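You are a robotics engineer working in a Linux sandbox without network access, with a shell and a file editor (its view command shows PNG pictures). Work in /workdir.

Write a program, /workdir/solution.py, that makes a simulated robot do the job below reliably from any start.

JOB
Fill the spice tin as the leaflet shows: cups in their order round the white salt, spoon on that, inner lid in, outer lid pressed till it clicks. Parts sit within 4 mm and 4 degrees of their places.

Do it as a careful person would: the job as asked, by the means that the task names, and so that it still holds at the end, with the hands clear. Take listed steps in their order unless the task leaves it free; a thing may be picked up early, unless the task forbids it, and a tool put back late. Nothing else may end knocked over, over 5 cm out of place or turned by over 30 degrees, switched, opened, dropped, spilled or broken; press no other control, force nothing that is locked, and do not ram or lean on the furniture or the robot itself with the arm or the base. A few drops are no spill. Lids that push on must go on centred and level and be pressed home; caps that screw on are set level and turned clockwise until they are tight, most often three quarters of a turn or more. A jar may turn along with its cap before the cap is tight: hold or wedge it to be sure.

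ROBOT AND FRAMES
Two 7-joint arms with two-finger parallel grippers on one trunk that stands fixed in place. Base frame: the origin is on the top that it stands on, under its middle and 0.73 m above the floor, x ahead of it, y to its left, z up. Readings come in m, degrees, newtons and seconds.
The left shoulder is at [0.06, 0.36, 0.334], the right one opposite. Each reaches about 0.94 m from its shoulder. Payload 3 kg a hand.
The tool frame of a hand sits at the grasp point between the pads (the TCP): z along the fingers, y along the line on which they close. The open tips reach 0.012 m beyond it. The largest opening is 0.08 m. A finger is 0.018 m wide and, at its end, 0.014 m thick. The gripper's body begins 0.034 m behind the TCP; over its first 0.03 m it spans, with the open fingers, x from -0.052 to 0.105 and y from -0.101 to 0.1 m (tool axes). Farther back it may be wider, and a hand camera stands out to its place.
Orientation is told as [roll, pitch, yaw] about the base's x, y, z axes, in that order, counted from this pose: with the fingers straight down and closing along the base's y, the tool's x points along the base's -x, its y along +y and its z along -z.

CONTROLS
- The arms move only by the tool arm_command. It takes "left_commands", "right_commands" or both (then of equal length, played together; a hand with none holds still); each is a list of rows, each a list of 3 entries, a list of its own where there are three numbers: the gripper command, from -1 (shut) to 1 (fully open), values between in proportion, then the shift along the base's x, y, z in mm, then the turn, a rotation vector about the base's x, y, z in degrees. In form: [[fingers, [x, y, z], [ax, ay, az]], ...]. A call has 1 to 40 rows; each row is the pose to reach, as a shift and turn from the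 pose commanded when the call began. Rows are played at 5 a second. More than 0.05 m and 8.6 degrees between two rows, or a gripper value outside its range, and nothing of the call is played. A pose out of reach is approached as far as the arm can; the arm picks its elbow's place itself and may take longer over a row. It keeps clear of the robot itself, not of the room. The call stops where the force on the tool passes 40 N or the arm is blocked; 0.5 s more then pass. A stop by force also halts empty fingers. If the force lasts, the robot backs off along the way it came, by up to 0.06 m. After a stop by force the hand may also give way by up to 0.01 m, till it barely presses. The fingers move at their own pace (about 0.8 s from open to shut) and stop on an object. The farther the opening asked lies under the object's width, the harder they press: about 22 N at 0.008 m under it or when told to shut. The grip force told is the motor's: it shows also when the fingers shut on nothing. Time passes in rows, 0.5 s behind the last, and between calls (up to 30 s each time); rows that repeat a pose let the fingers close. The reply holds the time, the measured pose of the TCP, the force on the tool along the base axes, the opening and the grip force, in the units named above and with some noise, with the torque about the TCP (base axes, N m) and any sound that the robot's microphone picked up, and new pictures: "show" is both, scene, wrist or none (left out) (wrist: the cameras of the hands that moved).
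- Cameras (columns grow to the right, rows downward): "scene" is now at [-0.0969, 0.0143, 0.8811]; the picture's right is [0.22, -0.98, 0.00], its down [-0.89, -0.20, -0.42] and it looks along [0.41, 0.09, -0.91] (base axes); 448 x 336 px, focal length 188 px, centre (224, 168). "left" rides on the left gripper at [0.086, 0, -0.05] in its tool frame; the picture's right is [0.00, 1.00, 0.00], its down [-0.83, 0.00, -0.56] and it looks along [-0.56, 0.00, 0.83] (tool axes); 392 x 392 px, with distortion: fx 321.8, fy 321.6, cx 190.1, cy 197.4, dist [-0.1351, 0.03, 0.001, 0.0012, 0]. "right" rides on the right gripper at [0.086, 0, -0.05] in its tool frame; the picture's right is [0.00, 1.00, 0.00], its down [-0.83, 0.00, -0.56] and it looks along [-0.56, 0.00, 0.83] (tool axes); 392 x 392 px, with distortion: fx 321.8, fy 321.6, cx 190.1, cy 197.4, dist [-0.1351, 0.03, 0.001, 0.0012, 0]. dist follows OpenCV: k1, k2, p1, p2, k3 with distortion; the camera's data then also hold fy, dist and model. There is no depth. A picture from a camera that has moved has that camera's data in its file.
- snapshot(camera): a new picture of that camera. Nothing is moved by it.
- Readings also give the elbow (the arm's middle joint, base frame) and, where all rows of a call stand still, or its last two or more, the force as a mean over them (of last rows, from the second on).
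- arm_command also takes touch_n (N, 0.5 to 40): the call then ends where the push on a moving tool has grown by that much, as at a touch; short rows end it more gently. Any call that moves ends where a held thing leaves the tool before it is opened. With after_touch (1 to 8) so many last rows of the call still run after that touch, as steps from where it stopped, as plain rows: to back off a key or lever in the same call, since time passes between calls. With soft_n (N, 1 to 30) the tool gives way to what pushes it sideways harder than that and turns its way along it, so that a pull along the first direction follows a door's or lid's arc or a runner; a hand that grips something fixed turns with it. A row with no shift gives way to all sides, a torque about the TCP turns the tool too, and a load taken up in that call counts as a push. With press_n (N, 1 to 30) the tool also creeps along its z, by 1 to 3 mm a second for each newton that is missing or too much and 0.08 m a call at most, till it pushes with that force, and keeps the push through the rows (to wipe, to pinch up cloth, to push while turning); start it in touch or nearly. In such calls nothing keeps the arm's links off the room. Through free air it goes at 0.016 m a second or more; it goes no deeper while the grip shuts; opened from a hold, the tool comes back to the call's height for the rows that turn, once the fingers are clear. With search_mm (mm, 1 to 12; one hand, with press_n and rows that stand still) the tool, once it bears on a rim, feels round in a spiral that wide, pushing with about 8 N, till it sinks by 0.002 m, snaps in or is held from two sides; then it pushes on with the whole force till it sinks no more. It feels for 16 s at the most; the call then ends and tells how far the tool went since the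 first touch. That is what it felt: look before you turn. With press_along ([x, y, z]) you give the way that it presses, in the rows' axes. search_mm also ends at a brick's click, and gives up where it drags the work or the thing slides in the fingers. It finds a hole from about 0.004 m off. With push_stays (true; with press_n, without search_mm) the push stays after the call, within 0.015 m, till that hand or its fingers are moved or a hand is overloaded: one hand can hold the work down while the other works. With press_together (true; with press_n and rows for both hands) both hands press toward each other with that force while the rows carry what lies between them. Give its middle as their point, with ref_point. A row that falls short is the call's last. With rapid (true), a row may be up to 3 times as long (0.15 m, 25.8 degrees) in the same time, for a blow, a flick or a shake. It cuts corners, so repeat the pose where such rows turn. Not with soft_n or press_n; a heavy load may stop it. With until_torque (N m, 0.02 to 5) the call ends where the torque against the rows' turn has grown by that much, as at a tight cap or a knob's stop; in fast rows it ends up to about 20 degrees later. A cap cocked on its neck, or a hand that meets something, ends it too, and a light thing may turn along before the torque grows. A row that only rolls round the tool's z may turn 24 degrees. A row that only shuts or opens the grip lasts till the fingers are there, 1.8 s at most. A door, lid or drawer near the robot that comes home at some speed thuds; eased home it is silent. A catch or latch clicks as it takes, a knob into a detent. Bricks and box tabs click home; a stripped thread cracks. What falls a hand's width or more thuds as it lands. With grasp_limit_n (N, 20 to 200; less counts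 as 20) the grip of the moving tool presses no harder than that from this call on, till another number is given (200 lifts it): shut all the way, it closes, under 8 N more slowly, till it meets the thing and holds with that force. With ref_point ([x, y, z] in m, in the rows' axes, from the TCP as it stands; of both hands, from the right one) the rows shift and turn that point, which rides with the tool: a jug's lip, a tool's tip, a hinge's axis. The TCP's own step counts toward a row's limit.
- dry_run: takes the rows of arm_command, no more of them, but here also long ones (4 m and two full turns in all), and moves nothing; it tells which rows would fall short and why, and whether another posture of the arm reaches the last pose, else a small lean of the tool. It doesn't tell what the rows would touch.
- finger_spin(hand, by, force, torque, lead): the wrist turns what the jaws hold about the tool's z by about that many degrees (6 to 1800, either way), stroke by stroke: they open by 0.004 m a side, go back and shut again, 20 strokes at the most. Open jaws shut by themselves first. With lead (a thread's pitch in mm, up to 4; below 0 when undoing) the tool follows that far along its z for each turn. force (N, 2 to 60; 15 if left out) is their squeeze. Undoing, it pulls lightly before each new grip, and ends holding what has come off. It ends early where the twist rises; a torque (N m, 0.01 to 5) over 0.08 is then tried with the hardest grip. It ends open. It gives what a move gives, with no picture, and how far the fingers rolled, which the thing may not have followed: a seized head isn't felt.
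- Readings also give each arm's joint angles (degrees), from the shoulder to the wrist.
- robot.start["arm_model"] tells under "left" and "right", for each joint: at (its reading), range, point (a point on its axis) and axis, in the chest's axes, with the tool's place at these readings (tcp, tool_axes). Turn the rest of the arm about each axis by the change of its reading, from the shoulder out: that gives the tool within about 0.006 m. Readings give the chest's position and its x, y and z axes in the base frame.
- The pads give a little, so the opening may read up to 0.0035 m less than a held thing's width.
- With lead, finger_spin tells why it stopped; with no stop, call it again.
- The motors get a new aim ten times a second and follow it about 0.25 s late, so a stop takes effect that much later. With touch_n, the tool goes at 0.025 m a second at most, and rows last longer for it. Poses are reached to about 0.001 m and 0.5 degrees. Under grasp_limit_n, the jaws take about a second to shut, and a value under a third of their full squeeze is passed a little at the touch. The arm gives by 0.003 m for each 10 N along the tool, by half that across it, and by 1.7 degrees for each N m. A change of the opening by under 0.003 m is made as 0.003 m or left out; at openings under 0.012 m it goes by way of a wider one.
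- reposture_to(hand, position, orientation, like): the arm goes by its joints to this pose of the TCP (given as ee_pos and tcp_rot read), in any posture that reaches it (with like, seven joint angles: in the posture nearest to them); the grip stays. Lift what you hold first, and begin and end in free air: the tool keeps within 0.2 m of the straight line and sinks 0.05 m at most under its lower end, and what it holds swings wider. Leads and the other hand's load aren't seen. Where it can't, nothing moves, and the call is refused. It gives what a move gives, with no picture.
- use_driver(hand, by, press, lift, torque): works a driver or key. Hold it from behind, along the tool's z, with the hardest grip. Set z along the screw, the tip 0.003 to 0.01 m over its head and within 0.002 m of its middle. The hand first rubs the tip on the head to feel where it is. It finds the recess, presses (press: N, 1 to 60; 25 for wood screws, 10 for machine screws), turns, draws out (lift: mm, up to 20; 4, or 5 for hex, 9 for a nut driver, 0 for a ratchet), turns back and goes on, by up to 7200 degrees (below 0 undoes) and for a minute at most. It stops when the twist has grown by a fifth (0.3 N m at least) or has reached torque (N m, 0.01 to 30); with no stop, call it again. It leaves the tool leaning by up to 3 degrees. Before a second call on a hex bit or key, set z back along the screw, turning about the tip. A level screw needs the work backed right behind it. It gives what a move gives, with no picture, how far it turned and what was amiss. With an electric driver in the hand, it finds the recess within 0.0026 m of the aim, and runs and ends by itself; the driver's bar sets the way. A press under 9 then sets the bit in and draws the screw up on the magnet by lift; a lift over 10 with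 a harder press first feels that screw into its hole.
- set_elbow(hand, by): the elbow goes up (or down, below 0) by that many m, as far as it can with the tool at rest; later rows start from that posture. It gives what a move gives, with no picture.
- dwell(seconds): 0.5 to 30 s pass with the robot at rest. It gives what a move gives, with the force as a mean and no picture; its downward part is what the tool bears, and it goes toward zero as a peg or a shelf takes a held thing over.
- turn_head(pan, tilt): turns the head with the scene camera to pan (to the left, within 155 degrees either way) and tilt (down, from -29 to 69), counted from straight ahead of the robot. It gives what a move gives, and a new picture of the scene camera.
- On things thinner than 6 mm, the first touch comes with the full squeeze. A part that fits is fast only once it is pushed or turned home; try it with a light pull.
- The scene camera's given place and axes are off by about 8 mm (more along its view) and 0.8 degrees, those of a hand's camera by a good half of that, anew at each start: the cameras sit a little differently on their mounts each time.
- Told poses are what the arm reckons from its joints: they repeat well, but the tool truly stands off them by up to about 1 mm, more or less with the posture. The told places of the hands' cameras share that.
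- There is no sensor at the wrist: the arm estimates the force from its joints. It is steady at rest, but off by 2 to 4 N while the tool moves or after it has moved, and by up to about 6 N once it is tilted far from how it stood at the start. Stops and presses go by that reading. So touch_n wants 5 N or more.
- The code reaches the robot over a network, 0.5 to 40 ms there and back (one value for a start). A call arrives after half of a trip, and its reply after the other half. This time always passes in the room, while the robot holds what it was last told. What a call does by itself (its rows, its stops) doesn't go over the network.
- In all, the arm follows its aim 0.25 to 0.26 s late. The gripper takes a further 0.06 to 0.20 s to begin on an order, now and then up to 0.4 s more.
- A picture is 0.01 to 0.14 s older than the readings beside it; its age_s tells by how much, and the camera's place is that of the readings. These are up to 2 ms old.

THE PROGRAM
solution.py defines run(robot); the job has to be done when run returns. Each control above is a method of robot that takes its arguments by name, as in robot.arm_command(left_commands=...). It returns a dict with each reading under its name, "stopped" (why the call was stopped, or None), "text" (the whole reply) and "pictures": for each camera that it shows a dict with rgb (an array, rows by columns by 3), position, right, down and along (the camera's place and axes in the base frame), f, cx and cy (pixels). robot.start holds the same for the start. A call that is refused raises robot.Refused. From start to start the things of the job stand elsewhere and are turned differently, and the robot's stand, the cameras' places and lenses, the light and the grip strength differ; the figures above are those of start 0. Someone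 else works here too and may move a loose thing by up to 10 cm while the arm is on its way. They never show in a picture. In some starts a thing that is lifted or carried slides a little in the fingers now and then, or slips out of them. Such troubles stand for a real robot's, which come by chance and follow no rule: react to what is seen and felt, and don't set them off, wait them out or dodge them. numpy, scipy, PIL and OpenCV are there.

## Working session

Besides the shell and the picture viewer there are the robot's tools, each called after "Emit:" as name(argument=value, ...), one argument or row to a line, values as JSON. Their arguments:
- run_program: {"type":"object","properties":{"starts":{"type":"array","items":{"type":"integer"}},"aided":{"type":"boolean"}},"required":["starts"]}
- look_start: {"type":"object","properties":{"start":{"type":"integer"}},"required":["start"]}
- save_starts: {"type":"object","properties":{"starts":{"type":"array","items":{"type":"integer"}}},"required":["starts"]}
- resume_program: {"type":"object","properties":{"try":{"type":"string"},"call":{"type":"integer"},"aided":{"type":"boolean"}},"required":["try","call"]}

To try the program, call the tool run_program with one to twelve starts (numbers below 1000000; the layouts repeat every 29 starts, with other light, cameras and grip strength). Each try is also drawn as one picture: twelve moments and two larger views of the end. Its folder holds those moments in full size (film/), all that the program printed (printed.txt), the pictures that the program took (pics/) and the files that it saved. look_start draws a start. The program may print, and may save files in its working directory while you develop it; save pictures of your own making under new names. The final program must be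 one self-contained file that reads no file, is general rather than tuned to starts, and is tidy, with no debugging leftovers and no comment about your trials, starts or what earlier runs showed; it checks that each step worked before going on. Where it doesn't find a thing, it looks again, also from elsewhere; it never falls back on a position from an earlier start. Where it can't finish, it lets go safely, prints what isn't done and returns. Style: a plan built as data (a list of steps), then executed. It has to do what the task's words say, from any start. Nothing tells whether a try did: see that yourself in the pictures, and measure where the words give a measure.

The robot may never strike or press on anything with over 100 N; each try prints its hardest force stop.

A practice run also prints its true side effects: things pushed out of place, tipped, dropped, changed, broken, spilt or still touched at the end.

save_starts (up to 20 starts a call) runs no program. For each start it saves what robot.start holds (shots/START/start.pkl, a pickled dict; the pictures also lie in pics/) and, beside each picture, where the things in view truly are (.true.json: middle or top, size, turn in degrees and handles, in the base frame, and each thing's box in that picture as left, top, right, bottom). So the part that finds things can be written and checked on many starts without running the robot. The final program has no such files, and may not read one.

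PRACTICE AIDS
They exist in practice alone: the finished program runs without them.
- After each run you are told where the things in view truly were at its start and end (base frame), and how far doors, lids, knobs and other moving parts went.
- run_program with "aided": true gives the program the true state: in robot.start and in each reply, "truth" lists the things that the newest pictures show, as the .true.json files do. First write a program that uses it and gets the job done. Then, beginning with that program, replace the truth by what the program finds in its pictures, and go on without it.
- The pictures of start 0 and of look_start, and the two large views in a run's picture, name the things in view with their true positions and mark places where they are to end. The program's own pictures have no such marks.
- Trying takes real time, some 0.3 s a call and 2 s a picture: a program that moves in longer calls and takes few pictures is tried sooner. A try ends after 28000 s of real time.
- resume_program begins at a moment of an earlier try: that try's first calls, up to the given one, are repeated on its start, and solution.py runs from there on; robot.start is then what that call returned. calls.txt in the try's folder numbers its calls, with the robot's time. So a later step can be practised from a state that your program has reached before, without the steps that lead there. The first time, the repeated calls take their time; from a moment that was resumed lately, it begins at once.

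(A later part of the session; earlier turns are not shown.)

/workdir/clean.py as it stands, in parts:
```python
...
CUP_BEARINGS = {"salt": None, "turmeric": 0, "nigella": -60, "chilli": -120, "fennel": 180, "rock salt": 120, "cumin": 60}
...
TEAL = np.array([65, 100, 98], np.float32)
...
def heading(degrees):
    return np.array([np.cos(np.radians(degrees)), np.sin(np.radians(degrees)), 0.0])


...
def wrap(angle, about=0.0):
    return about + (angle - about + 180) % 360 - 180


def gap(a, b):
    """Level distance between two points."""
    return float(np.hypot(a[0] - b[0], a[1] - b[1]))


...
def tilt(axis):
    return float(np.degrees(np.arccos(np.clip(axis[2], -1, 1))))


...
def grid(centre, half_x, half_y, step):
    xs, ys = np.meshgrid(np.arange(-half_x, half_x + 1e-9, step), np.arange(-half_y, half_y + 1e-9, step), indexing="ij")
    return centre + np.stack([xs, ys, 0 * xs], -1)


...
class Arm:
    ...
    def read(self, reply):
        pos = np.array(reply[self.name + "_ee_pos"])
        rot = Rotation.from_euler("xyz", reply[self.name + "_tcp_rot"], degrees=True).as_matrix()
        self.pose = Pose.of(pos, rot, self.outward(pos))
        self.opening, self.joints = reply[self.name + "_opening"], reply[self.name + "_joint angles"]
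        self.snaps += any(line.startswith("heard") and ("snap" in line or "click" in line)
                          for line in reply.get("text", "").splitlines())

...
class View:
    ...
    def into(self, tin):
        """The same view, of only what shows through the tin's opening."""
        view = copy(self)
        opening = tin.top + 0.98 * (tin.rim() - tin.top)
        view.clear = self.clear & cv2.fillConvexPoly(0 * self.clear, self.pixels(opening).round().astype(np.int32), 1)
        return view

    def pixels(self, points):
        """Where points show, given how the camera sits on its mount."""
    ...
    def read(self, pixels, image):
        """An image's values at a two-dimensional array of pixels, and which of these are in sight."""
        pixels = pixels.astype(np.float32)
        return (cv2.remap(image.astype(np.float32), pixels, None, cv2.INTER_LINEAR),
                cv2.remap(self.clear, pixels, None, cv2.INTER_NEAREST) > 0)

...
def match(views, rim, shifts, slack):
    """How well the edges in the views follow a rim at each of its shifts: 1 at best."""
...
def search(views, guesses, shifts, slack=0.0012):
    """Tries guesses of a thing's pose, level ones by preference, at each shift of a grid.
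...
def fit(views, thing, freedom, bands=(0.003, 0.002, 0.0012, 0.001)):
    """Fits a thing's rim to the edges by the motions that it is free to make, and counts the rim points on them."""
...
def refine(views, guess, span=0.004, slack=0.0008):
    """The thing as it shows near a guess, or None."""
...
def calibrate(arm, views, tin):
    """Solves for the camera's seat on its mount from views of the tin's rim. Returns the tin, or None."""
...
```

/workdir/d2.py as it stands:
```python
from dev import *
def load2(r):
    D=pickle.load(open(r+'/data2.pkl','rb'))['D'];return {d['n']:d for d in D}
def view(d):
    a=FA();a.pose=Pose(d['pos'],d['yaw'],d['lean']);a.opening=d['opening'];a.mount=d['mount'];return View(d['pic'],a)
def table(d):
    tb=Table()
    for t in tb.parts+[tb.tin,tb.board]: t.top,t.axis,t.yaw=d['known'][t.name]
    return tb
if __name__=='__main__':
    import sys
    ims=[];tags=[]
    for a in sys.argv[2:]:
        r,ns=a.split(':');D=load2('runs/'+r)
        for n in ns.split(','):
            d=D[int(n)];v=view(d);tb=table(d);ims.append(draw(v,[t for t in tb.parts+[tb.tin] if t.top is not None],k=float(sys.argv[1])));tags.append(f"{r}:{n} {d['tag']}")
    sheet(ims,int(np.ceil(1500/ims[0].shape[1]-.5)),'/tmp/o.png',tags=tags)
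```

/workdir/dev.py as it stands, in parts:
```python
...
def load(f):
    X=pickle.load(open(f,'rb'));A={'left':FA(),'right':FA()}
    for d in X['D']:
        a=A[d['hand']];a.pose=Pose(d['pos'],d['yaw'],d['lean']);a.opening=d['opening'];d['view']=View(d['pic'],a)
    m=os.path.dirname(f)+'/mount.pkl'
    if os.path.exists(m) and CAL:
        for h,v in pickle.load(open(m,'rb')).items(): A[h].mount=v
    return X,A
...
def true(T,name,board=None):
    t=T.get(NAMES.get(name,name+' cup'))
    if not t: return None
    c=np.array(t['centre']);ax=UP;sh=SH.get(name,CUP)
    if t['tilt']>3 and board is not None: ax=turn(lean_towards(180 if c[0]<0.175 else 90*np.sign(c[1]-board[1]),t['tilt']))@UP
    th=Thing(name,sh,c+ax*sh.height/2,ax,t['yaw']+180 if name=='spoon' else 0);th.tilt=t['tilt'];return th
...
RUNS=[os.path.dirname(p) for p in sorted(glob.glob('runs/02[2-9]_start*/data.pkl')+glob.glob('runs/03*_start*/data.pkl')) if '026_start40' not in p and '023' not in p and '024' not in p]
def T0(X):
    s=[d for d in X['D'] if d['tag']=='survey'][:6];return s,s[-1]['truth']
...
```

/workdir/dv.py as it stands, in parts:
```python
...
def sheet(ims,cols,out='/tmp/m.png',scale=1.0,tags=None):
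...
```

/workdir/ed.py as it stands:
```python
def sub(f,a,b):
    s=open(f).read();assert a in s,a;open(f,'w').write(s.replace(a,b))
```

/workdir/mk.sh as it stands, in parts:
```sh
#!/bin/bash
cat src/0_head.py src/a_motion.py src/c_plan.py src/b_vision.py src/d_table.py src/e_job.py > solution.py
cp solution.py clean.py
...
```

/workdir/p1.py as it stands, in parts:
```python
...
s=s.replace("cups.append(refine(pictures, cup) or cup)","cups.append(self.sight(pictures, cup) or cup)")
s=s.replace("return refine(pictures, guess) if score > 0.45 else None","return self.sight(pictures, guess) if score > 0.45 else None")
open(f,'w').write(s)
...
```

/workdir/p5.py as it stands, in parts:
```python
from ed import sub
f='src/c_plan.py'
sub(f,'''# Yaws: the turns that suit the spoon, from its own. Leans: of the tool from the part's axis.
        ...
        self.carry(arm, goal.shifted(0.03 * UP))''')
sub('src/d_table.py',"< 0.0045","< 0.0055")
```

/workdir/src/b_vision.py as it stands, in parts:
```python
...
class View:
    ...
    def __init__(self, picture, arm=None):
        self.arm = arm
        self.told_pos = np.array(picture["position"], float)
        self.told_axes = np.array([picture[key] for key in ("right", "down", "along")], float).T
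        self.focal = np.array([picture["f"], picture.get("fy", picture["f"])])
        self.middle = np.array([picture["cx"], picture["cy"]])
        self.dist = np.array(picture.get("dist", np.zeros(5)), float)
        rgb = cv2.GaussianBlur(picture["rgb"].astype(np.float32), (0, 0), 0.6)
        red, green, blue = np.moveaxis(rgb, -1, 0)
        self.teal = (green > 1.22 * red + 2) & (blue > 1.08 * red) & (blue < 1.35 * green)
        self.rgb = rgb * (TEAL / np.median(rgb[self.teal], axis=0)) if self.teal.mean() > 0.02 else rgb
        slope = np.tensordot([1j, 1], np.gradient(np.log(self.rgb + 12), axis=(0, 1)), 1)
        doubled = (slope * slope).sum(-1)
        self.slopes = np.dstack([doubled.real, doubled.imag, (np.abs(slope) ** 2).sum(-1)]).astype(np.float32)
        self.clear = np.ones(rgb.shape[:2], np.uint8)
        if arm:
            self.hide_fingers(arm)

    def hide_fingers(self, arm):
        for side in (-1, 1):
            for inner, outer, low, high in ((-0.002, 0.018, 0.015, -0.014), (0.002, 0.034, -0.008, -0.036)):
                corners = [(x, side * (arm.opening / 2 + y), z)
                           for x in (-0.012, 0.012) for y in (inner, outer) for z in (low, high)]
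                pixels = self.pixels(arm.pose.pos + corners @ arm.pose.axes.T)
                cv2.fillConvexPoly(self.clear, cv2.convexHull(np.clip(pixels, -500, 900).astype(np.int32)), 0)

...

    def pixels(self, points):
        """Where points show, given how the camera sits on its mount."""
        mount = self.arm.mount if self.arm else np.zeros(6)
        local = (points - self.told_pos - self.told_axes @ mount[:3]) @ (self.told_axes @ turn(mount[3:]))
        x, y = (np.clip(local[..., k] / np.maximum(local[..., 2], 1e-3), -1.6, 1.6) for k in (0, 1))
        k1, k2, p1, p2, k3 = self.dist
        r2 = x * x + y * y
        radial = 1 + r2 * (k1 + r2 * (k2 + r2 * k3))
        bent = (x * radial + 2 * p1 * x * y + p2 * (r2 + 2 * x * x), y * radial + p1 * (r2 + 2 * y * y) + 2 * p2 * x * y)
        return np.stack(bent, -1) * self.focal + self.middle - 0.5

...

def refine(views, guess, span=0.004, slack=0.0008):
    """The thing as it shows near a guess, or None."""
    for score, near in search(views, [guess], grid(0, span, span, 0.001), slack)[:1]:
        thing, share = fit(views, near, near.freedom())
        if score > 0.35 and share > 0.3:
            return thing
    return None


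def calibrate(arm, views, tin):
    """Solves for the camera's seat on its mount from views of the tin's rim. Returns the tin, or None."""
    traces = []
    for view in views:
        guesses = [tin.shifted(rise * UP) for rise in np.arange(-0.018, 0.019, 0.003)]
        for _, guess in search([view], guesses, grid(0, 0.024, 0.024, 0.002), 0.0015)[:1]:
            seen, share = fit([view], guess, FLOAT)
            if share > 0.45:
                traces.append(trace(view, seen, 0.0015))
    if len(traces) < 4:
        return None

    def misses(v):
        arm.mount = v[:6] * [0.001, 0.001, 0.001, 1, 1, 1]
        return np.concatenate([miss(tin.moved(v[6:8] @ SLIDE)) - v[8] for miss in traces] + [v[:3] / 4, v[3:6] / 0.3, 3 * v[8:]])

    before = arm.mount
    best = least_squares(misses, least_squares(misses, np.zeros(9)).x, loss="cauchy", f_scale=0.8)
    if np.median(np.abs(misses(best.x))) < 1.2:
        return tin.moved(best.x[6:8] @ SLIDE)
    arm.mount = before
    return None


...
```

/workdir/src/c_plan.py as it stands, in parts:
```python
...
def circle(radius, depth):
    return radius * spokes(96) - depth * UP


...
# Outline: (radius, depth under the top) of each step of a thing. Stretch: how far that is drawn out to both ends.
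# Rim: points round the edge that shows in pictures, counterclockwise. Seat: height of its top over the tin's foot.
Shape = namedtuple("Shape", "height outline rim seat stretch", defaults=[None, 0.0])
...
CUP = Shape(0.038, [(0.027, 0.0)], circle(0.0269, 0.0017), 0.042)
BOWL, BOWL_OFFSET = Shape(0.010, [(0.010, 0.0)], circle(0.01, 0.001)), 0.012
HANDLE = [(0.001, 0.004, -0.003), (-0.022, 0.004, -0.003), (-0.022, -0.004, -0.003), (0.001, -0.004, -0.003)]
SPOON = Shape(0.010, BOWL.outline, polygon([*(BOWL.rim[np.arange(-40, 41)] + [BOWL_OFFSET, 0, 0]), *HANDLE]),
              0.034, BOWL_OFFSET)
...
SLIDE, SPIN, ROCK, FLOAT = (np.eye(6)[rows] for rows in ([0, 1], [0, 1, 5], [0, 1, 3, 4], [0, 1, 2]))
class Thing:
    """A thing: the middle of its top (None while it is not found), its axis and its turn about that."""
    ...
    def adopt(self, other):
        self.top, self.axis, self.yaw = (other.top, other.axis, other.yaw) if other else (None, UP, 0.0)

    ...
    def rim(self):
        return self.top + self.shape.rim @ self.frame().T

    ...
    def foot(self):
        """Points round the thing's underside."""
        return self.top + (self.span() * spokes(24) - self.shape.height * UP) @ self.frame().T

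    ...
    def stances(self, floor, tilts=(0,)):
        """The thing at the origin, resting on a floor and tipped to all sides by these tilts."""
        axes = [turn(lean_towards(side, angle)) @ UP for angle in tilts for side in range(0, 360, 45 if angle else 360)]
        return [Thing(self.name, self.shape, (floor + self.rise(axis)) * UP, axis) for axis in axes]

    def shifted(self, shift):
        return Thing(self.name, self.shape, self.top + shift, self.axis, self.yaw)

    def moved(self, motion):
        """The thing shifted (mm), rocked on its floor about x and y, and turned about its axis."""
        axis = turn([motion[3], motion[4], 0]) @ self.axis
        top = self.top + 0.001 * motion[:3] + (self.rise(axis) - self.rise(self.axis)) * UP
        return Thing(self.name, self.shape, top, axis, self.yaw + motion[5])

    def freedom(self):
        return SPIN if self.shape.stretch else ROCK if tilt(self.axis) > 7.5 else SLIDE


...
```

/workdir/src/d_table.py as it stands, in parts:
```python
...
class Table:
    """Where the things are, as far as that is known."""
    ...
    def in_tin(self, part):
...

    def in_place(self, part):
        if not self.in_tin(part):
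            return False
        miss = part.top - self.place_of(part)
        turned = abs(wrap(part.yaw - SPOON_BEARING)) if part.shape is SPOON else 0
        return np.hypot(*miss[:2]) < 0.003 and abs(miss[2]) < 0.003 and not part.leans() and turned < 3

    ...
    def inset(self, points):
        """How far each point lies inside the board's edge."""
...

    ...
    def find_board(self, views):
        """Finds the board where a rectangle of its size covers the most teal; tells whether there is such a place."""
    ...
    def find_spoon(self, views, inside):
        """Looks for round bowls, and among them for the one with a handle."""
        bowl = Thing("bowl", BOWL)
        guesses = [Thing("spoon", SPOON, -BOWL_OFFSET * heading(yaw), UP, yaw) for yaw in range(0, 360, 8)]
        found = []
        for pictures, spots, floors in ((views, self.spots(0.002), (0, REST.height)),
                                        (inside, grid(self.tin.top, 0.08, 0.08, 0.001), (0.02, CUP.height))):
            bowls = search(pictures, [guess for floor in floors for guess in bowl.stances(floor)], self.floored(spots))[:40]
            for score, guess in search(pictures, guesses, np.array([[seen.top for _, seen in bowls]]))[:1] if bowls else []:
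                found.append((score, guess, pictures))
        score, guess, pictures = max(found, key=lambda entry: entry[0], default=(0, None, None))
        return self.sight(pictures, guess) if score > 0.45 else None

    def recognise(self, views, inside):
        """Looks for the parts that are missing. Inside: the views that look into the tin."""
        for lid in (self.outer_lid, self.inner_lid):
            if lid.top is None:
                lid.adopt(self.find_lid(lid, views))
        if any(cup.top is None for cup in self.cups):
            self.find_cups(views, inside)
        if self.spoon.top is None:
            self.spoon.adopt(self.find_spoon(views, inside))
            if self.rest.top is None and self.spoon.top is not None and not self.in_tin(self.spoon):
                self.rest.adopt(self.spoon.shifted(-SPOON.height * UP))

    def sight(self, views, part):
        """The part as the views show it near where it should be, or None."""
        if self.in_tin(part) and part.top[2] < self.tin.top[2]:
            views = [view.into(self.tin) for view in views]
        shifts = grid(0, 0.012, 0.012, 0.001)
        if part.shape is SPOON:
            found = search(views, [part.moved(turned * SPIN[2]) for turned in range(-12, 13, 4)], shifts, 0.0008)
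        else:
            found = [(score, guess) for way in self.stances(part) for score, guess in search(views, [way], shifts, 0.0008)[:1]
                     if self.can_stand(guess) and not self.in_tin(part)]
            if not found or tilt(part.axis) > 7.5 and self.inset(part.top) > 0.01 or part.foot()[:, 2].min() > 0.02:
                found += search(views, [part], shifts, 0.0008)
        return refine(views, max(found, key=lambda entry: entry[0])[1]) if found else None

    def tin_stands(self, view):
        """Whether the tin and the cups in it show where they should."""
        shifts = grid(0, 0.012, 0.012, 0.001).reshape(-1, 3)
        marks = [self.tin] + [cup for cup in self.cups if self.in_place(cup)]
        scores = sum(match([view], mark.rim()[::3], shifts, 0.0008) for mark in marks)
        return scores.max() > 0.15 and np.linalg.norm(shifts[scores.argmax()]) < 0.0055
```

View /tmp/o.png

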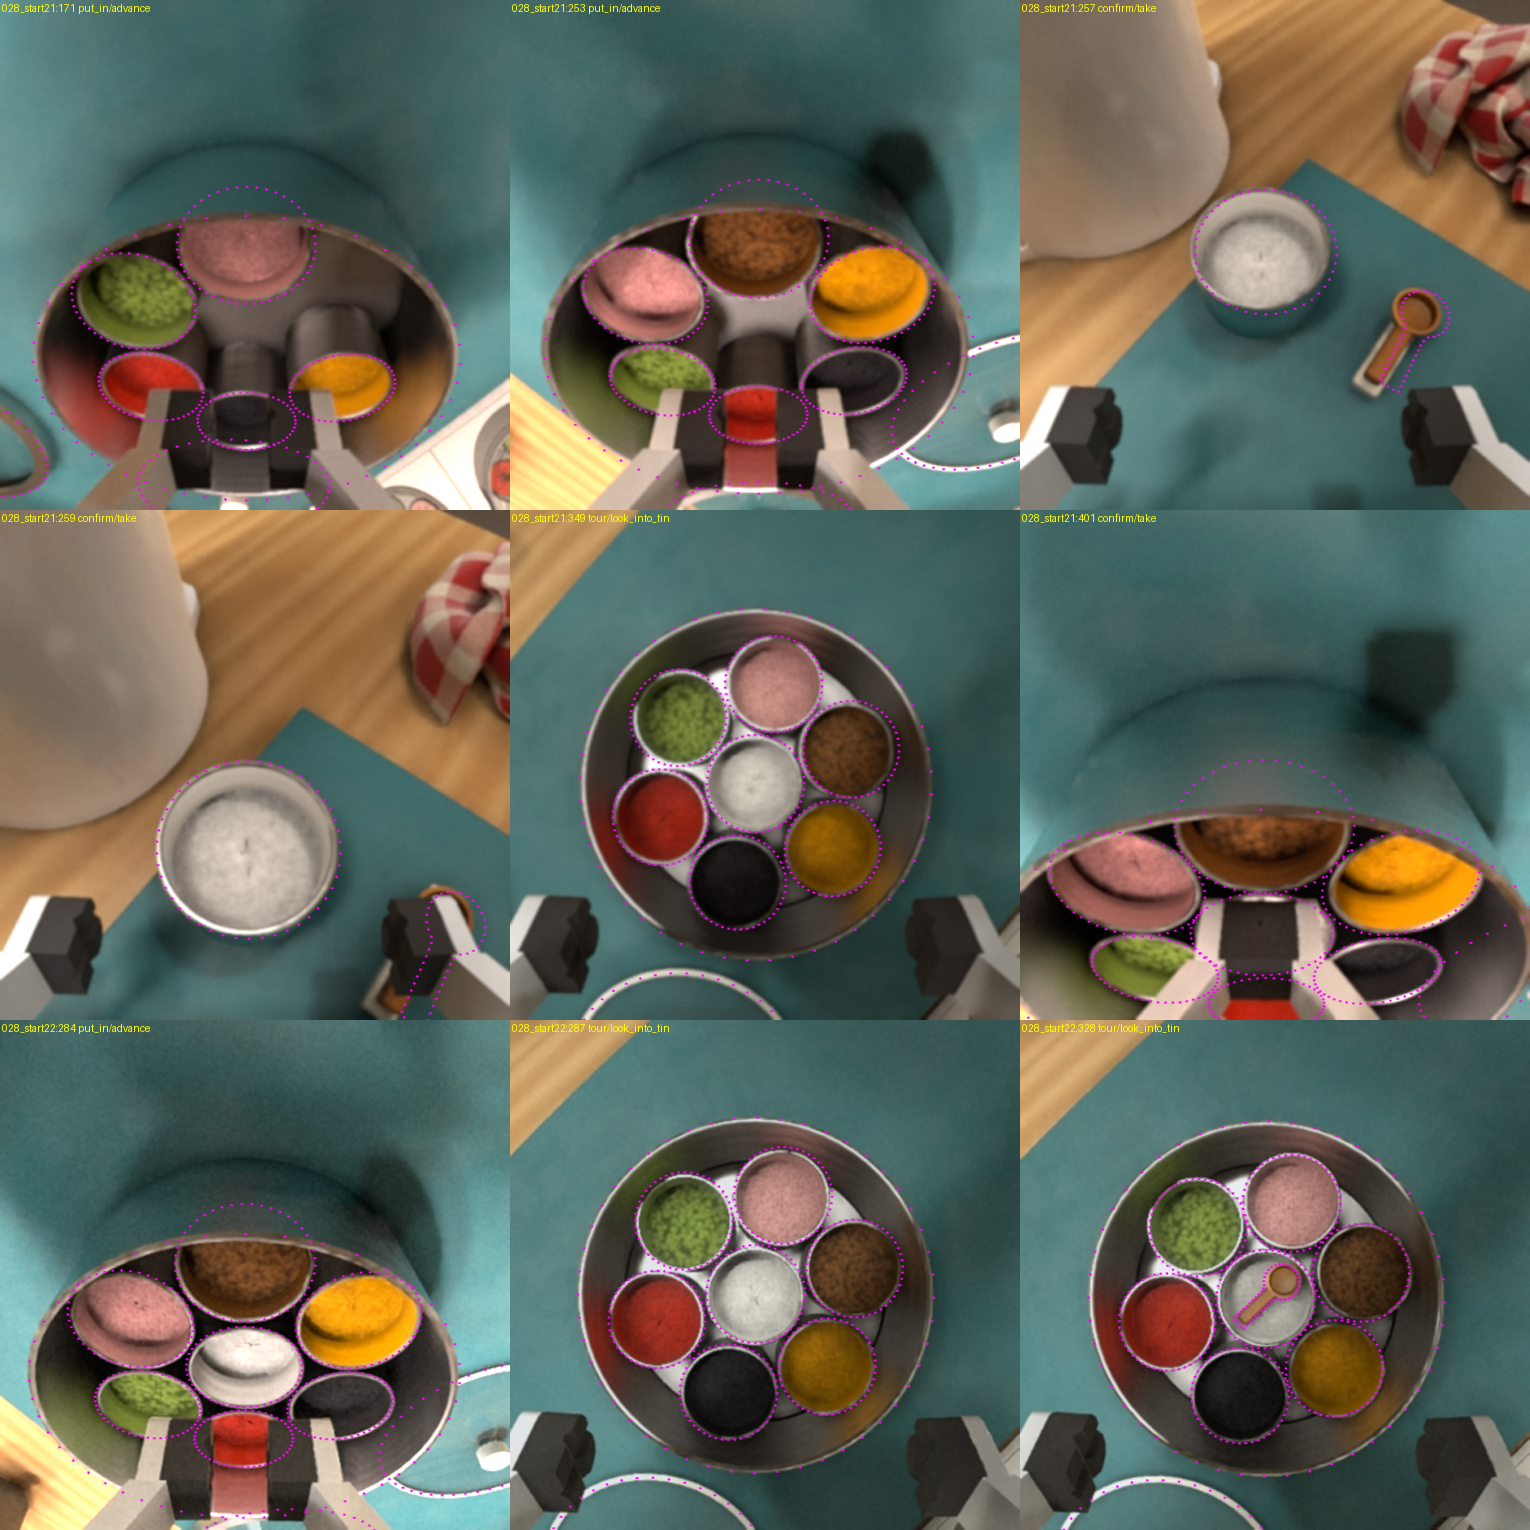

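```bash
cd /workdir; cat > v18.py <<'E'
from dev import *
from multiprocessing import Pool
def fine(v,t,R,slack,dz=0):
    g=Thing(t.name,t.shape._replace(rim=circle(R,0.001)),t.top)
    sh=grid(0,.005,.005,.00025).reshape(-1,3);sc=match([v],g.rim()[::2],sh,slack);return g.shifted(sh[sc.argmax()]),sc.max()
def one(r):
    X,A=load(r+'/data.pkl');out=[]
    for d in X['D']:
        if d['tag']=='top' and 'salt cup' in d['seen']:
            T=d['truth'];tb=Table();tb.board.top=np.array([.35,0,.012]);tin=true(T,'tin');v=d['view']
            if gap(true(T,'inner lid').top,tin.top)<.05: continue
            ts=refine([v],tin,.012);tf=fit([v],ts,FLOAT)[0]
            for name in CUP_BEARINGS:
                t=true(T,name)
                if gap(t.top,tin.top)>.08: continue
                u=heading(CUP_BEARINGS[name] or 0);w=heading(90+(CUP_BEARINGS[name] or 0));res=[]
                for tn in (ts,tf):
                    tb.tin.adopt(tn);g=t.shifted(tn.top-tin.top);vi=v.into(tn)
                    c=[tb.sight([v],g) or g.shifted(.01),fit([vi],search([vi],[g],grid(0,.005,.005,.001),.0008)[0][1],SLIDE,(.001,.001))[0]]+[fine(vi,g,R,s)[0] for R,s in((.0269,.0008),(.026,.0008),(.026,.0005),(.0255,.0005),(.025,.0005))]
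                    res+=[[1000*(x.top-g.top)@u,1000*(x.top-g.top)@w] for x in c]
                out.append((name,res,1000*(tf.top-ts.top)[2]))
    return out
R=sum(Pool(2).map(one,RUNS),[]);E=np.array([r[1] for r in R if r[0]!='salt']);S=np.array([r[1] for r in R if r[0]=='salt'])
print(len(E),'dz',np.mean([r[2] for r in R]),np.std([r[2] for r in R]))
for k in range(E.shape[1]): print(k,E[:,k].mean(0),E[:,k].std(0),np.linalg.norm(E[:,k],axis=1).max().round(1),'| salt',S[:,k].mean(0),S[:,k].std(0),np.linalg.norm(S[:,k],axis=1).max().round(1))
E
OMP_NUM_THREADS=1 python3 v18.py
```

```text
270 dz -0.41002434856701314 0.5983304833882481
0 [-0.69  0.15] [1.13 0.65] 4.0 | salt [-1.07  0.2 ] [0.88 0.45] 4.3
1 [-0.28  0.14] [1.   0.63] 4.1 | salt [-0.95  0.14] [0.57 0.38] 2.8
2 [-0.02  0.06] [1.37 0.62] 5.0 | salt [-0.24 -0.04] [0.55 0.43] 1.6
3 [0.1 0. ] [1.2 0.6] 2.8 | salt [-0.19 -0.09] [0.49 0.48] 1.3
4 [ 0.34 -0.03] [1.27 0.62] 2.8 | salt [-0.11 -0.17] [0.55 0.56] 1.8
5 [-0.31 -0.02] [1.16 0.69] 3.1 | salt [ 0.06 -0.18] [0.5  0.48] 1.8
6 [-0.69  0.04] [0.69 0.69] 3.1 | salt [ 0.06 -0.04] [0.64 0.52] 1.8
7 [-0.55  0.13] [1.13 0.66] 4.1 | salt [-1.13  0.2 ] [0.89 0.45] 4.2
8 [-0.16  0.15] [0.98 0.64] 4.2 | salt [-0.92  0.1 ] [0.58 0.39] 2.8
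9 [0.14 0.05] [1.32 0.58] 5.0 | salt [-0.22 -0.04] [0.53 0.43] 1.6
10 [ 0.15 -0.01] [1.2  0.62] 2.6 | salt [-0.19 -0.11] [0.54 0.48] 1.6
11 [ 0.41 -0.04] [1.29 0.62] 2.8 | salt [-0.08 -0.18] [0.54 0.57] 1.8
12 [-0.29 -0.01] [1.14 0.68] 3.1 | salt [ 0.08 -0.17] [0.52 0.53] 2.0
13 [-0.58  0.04] [0.67 0.68] 2.9 | salt [0.06 0.01] [0.65 0.48] 1.5
```

```bash
cd /workdir; cat > v19.py <<'E'
from d2 import *
D=load2('runs/028_start21');d=D[349];v=view(d);tb=table(d)
p=v.pixels(tb.tin.top).astype(int);a=d['pic']['rgb'][p[1]-130:p[1]+130,p[0]-130:p[0]+130]
D=load2('runs/028_start22');d=D[328];v=view(d);tb=table(d)
p=v.pixels(tb.tin.top).astype(int);b=d['pic']['rgb'][p[1]-130:p[1]+130,p[0]-130:p[0]+130]
sheet([a,b],2,'/tmp/o.png',3.4);print(v.told_pos,tb.tin.top)
E
python3 v19.py
```

```text
[0.34 0.09 0.28] [0.35 0.08 0.08]
```

View /tmp/o.png

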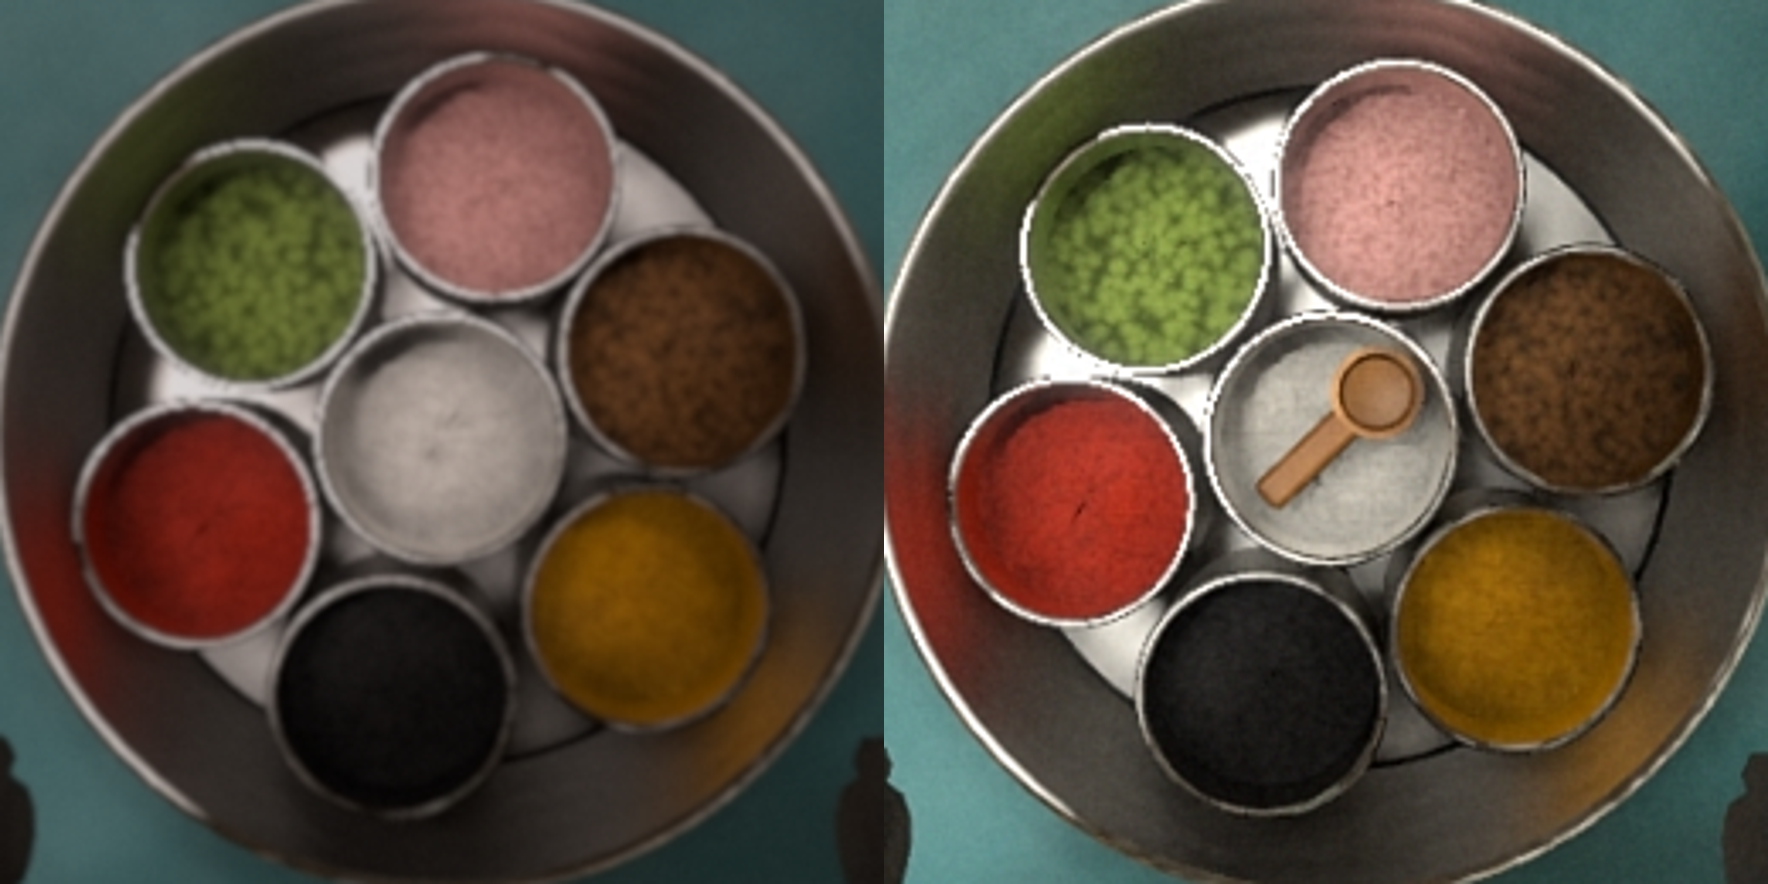

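```bash
cd /workdir; python3 - <<'E'
s=open('v18.py').read()
a=s.index("                    c=[tb.sight");b=s.index("                    res+=")
s=s[:a]+'''                    c=[]
                    for R,bands in((.0245,(.002,.0012,.001)),(.025,(.002,.0012,.001)),(.0245,(.001,.001)),(.025,(.001,.001))):
                        m=Thing(name,CUP._replace(rim=circle(R,.001)[::-1]),g.top)
                        q=search([vi],[m],grid(0,.006,.006,.001),.0008)[0][1];c.append(fit([vi],q,SLIDE,bands)[0])
                    c+=[fine(vi,g,R,s)[0] for R,s in((.0245,.0005),(.0245,.0008))]
'''+s[b:]
s+='''
k=3
for n in CUP_BEARINGS:
    F=np.array([r[1][k] for r in R if r[0]==n]);print(n,F.mean(0),F.std(0))
'''
open('v18.py','w').write(s)
E
OMP_NUM_THREADS=1 python3 v18.py; cat > v20.py <<'E'
from dev import *
from multiprocessing import Pool
def wood(v,lo,hi):
    v=copy(v);red,_,blue=np.moveaxis(v.rgb,-1,0)
    w=np.clip((red-blue)/(red+blue+10),lo,hi);v.rgb=np.dstack([w*300]*3).astype('f4')
    slope=np.tensordot([1j,1],np.gradient(np.log(v.rgb+12),axis=(0,1)),1);db=(slope*slope).sum(-1)
    v.slopes=np.dstack([db.real,db.imag,(np.abs(slope)**2).sum(-1)]).astype('f4');return v
def one(r):
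    X,A=load(r+'/data.pkl');out=[];S,T=T0(X);tb=Table();tb.find_board([d['view'] for d in S]);rng=np.random.default_rng(0);tins={}
    for h in A:
        C=[d for d in X['D'] if d['tag']=='calib' and d['hand']==h]
        if C:
            t=true(C[-1]['truth'],'tin');A[h].mount=np.zeros(6);c=calibrate(A[h],[d['view'] for d in C],t);tins[h]=c.top-t.top
    cases=[('survey',[d['view'] for d in S],T,'left')]
    for d in X['D']:
        if d['tag'] in('confirm','near','again') and d['name']=='spoon': cases.append((d['tag'],[d['view']],d['truth'],d['hand']))
        if d['tag']=='top' and gap(true(d['truth'],'spoon').top,true(d['truth'],'tin').top)<.02 and gap(true(d['truth'],'inner lid').top,true(d['truth'],'tin').top)>.05: cases.append(('top',[d['view']],d['truth'],d['hand']))
    for tag,V,T,h in cases:
        t=true(T,'spoon');tin=true(T,'tin');off=tins[h]
        if t is None or t.tilt>3: continue
        if tag=='top': off=refine(V,tin,.012).top-tin.top
        tb.tin.adopt(tin.shifted(off));t=t.shifted(off);g=t.shifted(np.append(rng.normal(0,.002,2),0));g.yaw+=rng.normal(0,4);res=[]
        for W in [V]+[[wood(v,lo,hi) for v in V] for lo,hi in((.1,.35),(.15,.3),(.1,.5),(0.05,.25))]:
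            s=tb.sight(W,g);res.append([np.nan]*3 if s is None else [*(1000*(s.top-t.top))[:2],wrap(s.yaw-t.yaw)])
        out.append((tag+('-in' if tb.in_tin(t) else '-rest' if t.top[2]>.026 else '-board'),res))
    return out
R=sum(Pool(2).map(one,RUNS),[]);np.set_printoptions(precision=1)
for k in sorted({r[0] for r in R}):
    E=np.array([r[1] for r in R if r[0]==k]);print(k,len(E))
    for j in range(E.shape[1]): print('   ',j,np.nanmean(E[:,j],0),np.nanstd(E[:,j],0),np.nanmax(abs(E[:,j]),0),np.isnan(E[:,j,0]).sum())
E
OMP_NUM_THREADS=1 python3 v20.py
```

```text
270 dz -0.41002434856701314 0.5983304833882481
0 [-0.28  0.12] [0.63 0.65] 1.8 | salt [-0.8   0.07] [0.6  0.39] 1.9
1 [-0.28  0.11] [0.63 0.63] 1.8 | salt [-0.7   0.07] [0.61 0.38] 1.8
2 [-0.29  0.12] [0.63 0.64] 1.8 | salt [-0.78  0.09] [0.6  0.38] 1.8
3 [-0.28  0.11] [0.63 0.63] 1.8 | salt [-0.64  0.08] [0.65 0.38] 1.7
4 [-0.48  0.07] [0.6  0.62] 2.0 | salt [-0.27  0.11] [0.65 0.53] 2.3
5 [-0.58  0.04] [0.55 0.6 ] 2.0 | salt [-0.08  0.03] [0.54 0.46] 1.5
6 [-0.19  0.12] [0.63 0.65] 1.8 | salt [-0.79  0.06] [0.61 0.39] 1.9
7 [-0.17  0.11] [0.63 0.63] 1.8 | salt [-0.71  0.07] [0.61 0.39] 1.9
8 [-0.18  0.12] [0.63 0.64] 1.8 | salt [-0.79  0.12] [0.64 0.43] 1.9
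9 [-0.17  0.11] [0.63 0.63] 1.8 | salt [-0.72  0.07] [0.57 0.39] 1.7
10 [-0.38  0.07] [0.6  0.61] 2.0 | salt [-0.32  0.13] [0.64 0.57] 2.3
11 [-0.47  0.05] [0.56 0.61] 2.0 | salt [-0.1   0.03] [0.55 0.47] 1.5
salt [-0.64  0.08] [0.65 0.38]
turmeric [-0.78  0.09] [0.47 0.46]
nigella [-0.73 -0.41] [0.47 0.5 ]
chilli [-0.08 -0.3 ] [0.38 0.59]
fennel [0.35 0.11] [0.47 0.45]
rock salt [0.18 0.47] [0.5  0.43]
cumin [-0.59  0.7 ] [0.37 0.53]
again-board 22
    0 [-0.8 -0.3 -0.8] [0.5 0.5 1.1] [1.9 1.1 2.4] 0
    1 [-0.8 -0.4 -0.3] [0.4 0.5 0.5] [1.7 1.1 1.2] 0
    2 [-0.8 -0.4 -0.3] [0.4 0.5 0.5] [1.7 1.2 1.2] 0
    3 [-0.8 -0.3 -0.3] [0.4 0.5 0.4] [1.7 1.1 1.2] 0
    4 [-0.8 -0.3 -0.4] [0.4 0.5 0.4] [1.7 1.2 1.3] 0
again-in 24
    0 [-0.4  0.6  0.6] [0.6 0.7 0.6] [1.3 2.4 2.8] 0
    1 [-0.6  0.3  0.4] [0.5 0.5 0.4] [1.6 1.  1.1] 0
    2 [-0.6  0.2  0.3] [0.5 0.6 0.4] [1.6 1.2 1.2] 0
    3 [-0.6  0.1  0.4] [0.5 0.5 0.3] [1.6 1.1 1.2] 0
    4 [-0.6  0.3  0.3] [0.5 0.5 0.4] [1.6 1.  1.2] 0
confirm-board 22
    0 [-0.5 -0.   0.2] [0.5 0.6 0.3] [1.4 1.2 1. ] 0
    1 [-0.4  0.5  0.2] [0.5 0.6 0.4] [1.4 1.4 1. ] 0
    2 [-0.4  0.5  0.2] [0.5 0.6 0.4] [1.4 1.5 1. ] 0
    3 [-0.4  0.5  0.2] [0.5 0.6 0.5] [1.4 1.4 1. ] 0
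    4 [-0.4  0.5  0.2] [0.6 0.6 0.5] [1.5 1.3 1.2] 0
confirm-in 3
    0 [-1.   0.8  0.4] [0.3 0.6 0.3] [1.4 1.4 0.9] 0
    1 [-0.9  0.5  0.5] [0.3 0.7 0.6] [1.4 1.1 1.3] 0
    2 [-1.   0.3  0.4] [0.3 0.5 0.5] [1.4 0.7 1.1] 0
    3 [-0.9  0.3  0.7] [0.3 0.6 0.5] [1.4 1.  1.3] 0
    4 [-0.9  0.7  0.5] [0.3 0.7 0.3] [1.4 1.2 0.8] 0
confirm-rest 22
    0 [-0.8 -0.2 -0.4] [0.8 0.6 1. ] [2.4 1.3 1.8] 0
    1 [-0.7 -0.3 -0.2] [0.5 0.5 0.4] [1.9 1.4 0.8] 0
    2 [-0.7 -0.3 -0.2] [0.5 0.5 0.4] [1.9 1.4 0.8] 0
    3 [-0.7 -0.3 -0.2] [0.5 0.5 0.3] [1.9 1.3 0.8] 0
    4 [-0.7 -0.3 -0.1] [0.5 0.5 0.6] [1.9 1.5 1.7] 0
near-board 12
    0 [-0.6 -0.   0.3] [0.5 0.6 0.3] [1.3 1.  0.9] 0
    1 [-0.4  0.3  0.2] [0.6 0.6 0.4] [1.3 1.3 0.6] 0
    2 [-0.5  0.3  0.2] [0.6 0.6 0.3] [1.3 1.3 0.6] 0
    3 [-0.4  0.4  0.2] [0.6 0.6 0.4] [1.3 1.4 0.8] 0
    4 [-0.4  0.2  0.2] [0.6 0.6 0.4] [1.3 1.2 1. ] 0
near-in 3
    0 [-1.2  0.2  0.5] [0.2 0.3 0.3] [1.4 0.6 0.9] 0
    1 [-1.2  0.2  0.3] [0.2 0.5 0.3] [1.4 0.7 0.8] 0
    2 [-1.1  0.1  0.1] [0.2 0.6 0.3] [1.4 0.7 0.6] 0
    3 [-1.1  0.2  0.3] [0.2 0.5 0.4] [1.4 0.8 1. ] 0
    4 [-1.1  0.1  0.2] [0.2 0.5 0.3] [1.4 0.7 0.6] 0
near-rest 12
    0 [-1.5 -0.7 -0.6] [0.7 0.6 0.6] [2.4 1.6 1.6] 0
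    1 [-1.1 -0.6 -1.2] [0.4 0.6 0.5] [1.9 1.5 2.1] 0
    2 [-1.1 -0.6 -1.2] [0.4 0.6 0.5] [1.9 1.5 2. ] 0
    3 [-1.1 -0.6 -1.2] [0.4 0.6 0.6] [1.9 1.5 2.1] 0
    4 [-1.1 -0.6 -1.2] [0.4 0.6 0.5] [1.9 1.5 2. ] 0
survey-rest 28
    0 [1.5 1.  4.8] [0.5 0.7 0.8] [2.2 2.5 6.7] 0
    1 [1.  0.4 0.2] [0.6 0.7 0.4] [2.1 2.  1. ] 0
    2 [0.9 0.4 0.8] [0.6 0.6 0.5] [2.  1.9 2. ] 0
    3 [ 1.1  0.2 -0.6] [0.6 0.7 0.4] [2.2 1.9 1.5] 0
    4 [0.9 0.5 0.5] [0.6 0.6 0.4] [2.  1.9 1.1] 0
top-in 22
    0 [ 0.7  1.2 -1.8] [0.7 1.3 1.1] [2.  3.9 3.9] 0
    1 [-0.2  0.2 -0.6] [0.5 0.5 0.5] [0.9 1.5 1.6] 0
    2 [-0.3  0.1 -0.3] [0.5 0.5 0.5] [0.9 1.2 1.3] 0
    3 [-0.2  0.3 -1. ] [0.5 0.7 0.7] [0.9 1.8 2.5] 0
    4 [-0.3  0.2 -0.2] [0.5 0.5 0.5] [1.  1.1 1.2] 0
```

```bash
cd /workdir; cat > p6.py <<'E'
from ed import sub
f='src/c_plan.py'
sub(f,'''BOWL, BOWL_OFFSET =''','''MOUTH = CUP._replace(rim=circle(0.0248, 0.001)[::-1])  # Among other cups only the inner edge of a cup's rim is clear.
BOWL, BOWL_OFFSET =''')
sub(f,"# Rim: points round the edge that shows in pictures, counterclockwise. Seat:","# Rim: points round the edge that shows in pictures, with the metal or wood on their left.\n# Seat:")
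f='src/b_vision.py'
sub(f,'''        self.rgb = rgb * (TEAL / np.median(rgb[self.teal], axis=0)) if self.teal.mean() > 0.02 else rgb
        slope = np.tensordot([1j, 1], np.gradient(np.log(self.rgb + 12), axis=(0, 1)), 1)
        doubled = (slope * slope).sum(-1)
        self.slopes = np.dstack([doubled.real, doubled.imag, (np.abs(slope) ** 2).sum(-1)]).astype(np.float32)
        self.clear = np.ones(rgb.shape[:2], np.uint8)
        if arm:
            self.hide_fingers(arm)
''','''        self.paint(rgb * (TEAL / np.median(rgb[self.teal], axis=0)) if self.teal.mean() > 0.02 else rgb)
        self.clear = np.ones(rgb.shape[:2], np.uint8)
        if arm:
            self.hide_fingers(arm)

    def paint(self, rgb):
        slope = np.tensordot([1j, 1], np.gradient(np.log(rgb + 12), axis=(0, 1)), 1)
        doubled = (slope * slope).sum(-1)
        self.rgb, self.slopes = rgb, np.dstack([doubled.real, doubled.imag, (np.abs(slope) ** 2).sum(-1)]).astype(np.float32)
''')
sub(f,'''    def pixels(self, points):''','''    def wood(self):
        """The same view, with warm colours white and all others dark."""
        view, (red, _, blue) = copy(self), np.moveaxis(self.rgb, -1, 0)
        view.paint(np.dstack([300 * np.clip((red - blue) / (red + blue + 10), 0.1, 0.3)] * 3))
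        return view

    def pixels(self, points):''')
s=open(f).read()
a=s.index('def refine(');b=s.index('def calibrate(')
s=s[:a]+'''def refine(views, guesses, possible=lambda thing: True):
    """The thing as it shows near the best of some guesses, or None."""
    shifts = grid(0, 0.012, 0.012, 0.001)
    found = [(score, near) for guess in guesses for score, near in search(views, [guess], shifts, 0.0008)[:1]
             if score > 0.35 and possible(near)]
    if not found:
        return None
    near = max(found, key=lambda entry: entry[0])[1]
    thing, share = fit(views, near, near.freedom())
    return thing if share > 0.3 else None


'''+s[b:]
open(f,'w').write(s)
f='src/d_table.py'
s=open(f).read()
a=s.index('    def sight(');b=s.index('    def tin_stands')
s=s[:a]+'''    def sight(self, views, part):
        """The part as the views show it near where it should be, or None."""
        if self.in_tin(part) and part.top[2] < self.tin.top[2]:
            views = [view.into(self.tin) for view in views]
        if part.shape is SPOON:
            guesses = [part.moved(turned * SPIN[2]) for turned in range(-12, 13, 4)]
            return refine([view.wood() for view in views], guesses) or refine(views, guesses)
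        if self.in_tin(part):
            return refine(views, [Thing(part.name, MOUTH, part.top, part.axis) if part.shape is CUP else part])
        if tilt(part.axis) > 7.5 and self.inset(part.top) > 0.01 or part.foot()[:, 2].min() > 0.02:
            return refine(views, self.stances(part) + [part])
        return refine(views, self.stances(part), self.can_stand)

'''+s[b:]
s=s.replace('''    def in_place(self, part):''','''    def by_wall(self, part):
        """Whether a part is a cup in the tin's ring, where the wall hides much of it."""
        return part.shape is CUP and self.in_tin(part) and gap(part.top, self.tin.top) > 0.025

    def in_place(self, part):''')
s=s.replace('''        return refine(pictures''','XX').replace("return self.sight(pictures, guess) if score > 0.45 else None","return self.sight(pictures, guess) if score > 0.55 else None")
s=s.replace('''            self.spoon.adopt(self.find_spoon(views, inside))
''','''            wood = [[view.wood() for view in pictures] for pictures in (views, inside)]
            seen = self.find_spoon(*wood) or self.find_spoon(views, inside)
''')
open(f,'w').write(s)
E
python3 p6.py; sed -n '/def find_spoon/,/def sight/p' src/d_table.py
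```

```text
    def find_spoon(self, views, inside):
        """Looks for round bowls, and among them for the one with a handle."""
        bowl = Thing("bowl", BOWL)
        guesses = [Thing("spoon", SPOON, -BOWL_OFFSET * heading(yaw), UP, yaw) for yaw in range(0, 360, 8)]
        found = []
        for pictures, spots, floors in ((views, self.spots(0.002), (0, REST.height)),
                                        (inside, grid(self.tin.top, 0.08, 0.08, 0.001), (0.02, CUP.height))):
            bowls = search(pictures, [guess for floor in floors for guess in bowl.stances(floor)], self.floored(spots))[:40]
            for score, guess in search(pictures, guesses, np.array([[seen.top for _, seen in bowls]]))[:1] if bowls else []:
                found.append((score, guess, pictures))
        score, guess, pictures = max(found, key=lambda entry: entry[0], default=(0, None, None))
        return self.sight(pictures, guess) if score > 0.55 else None

    def recognise(self, views, inside):
        """Looks for the parts that are missing. Inside: the views that look into the tin."""
        for lid in (self.outer_lid, self.inner_lid):
            if lid.top is None:
                lid.adopt(self.find_lid(lid, views))
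        if any(cup.top is None for cup in self.cups):
            self.find_cups(views, inside)
        if self.spoon.top is None:
            wood = [[view.wood() for view in pictures] for pictures in (views, inside)]
            seen = self.find_spoon(*wood) or self.find_spoon(views, inside)
            if self.rest.top is None and self.spoon.top is not None and not self.in_tin(self.spoon):
                self.rest.adopt(self.spoon.shifted(-SPOON.height * UP))

    def sight(self, views, part):
```

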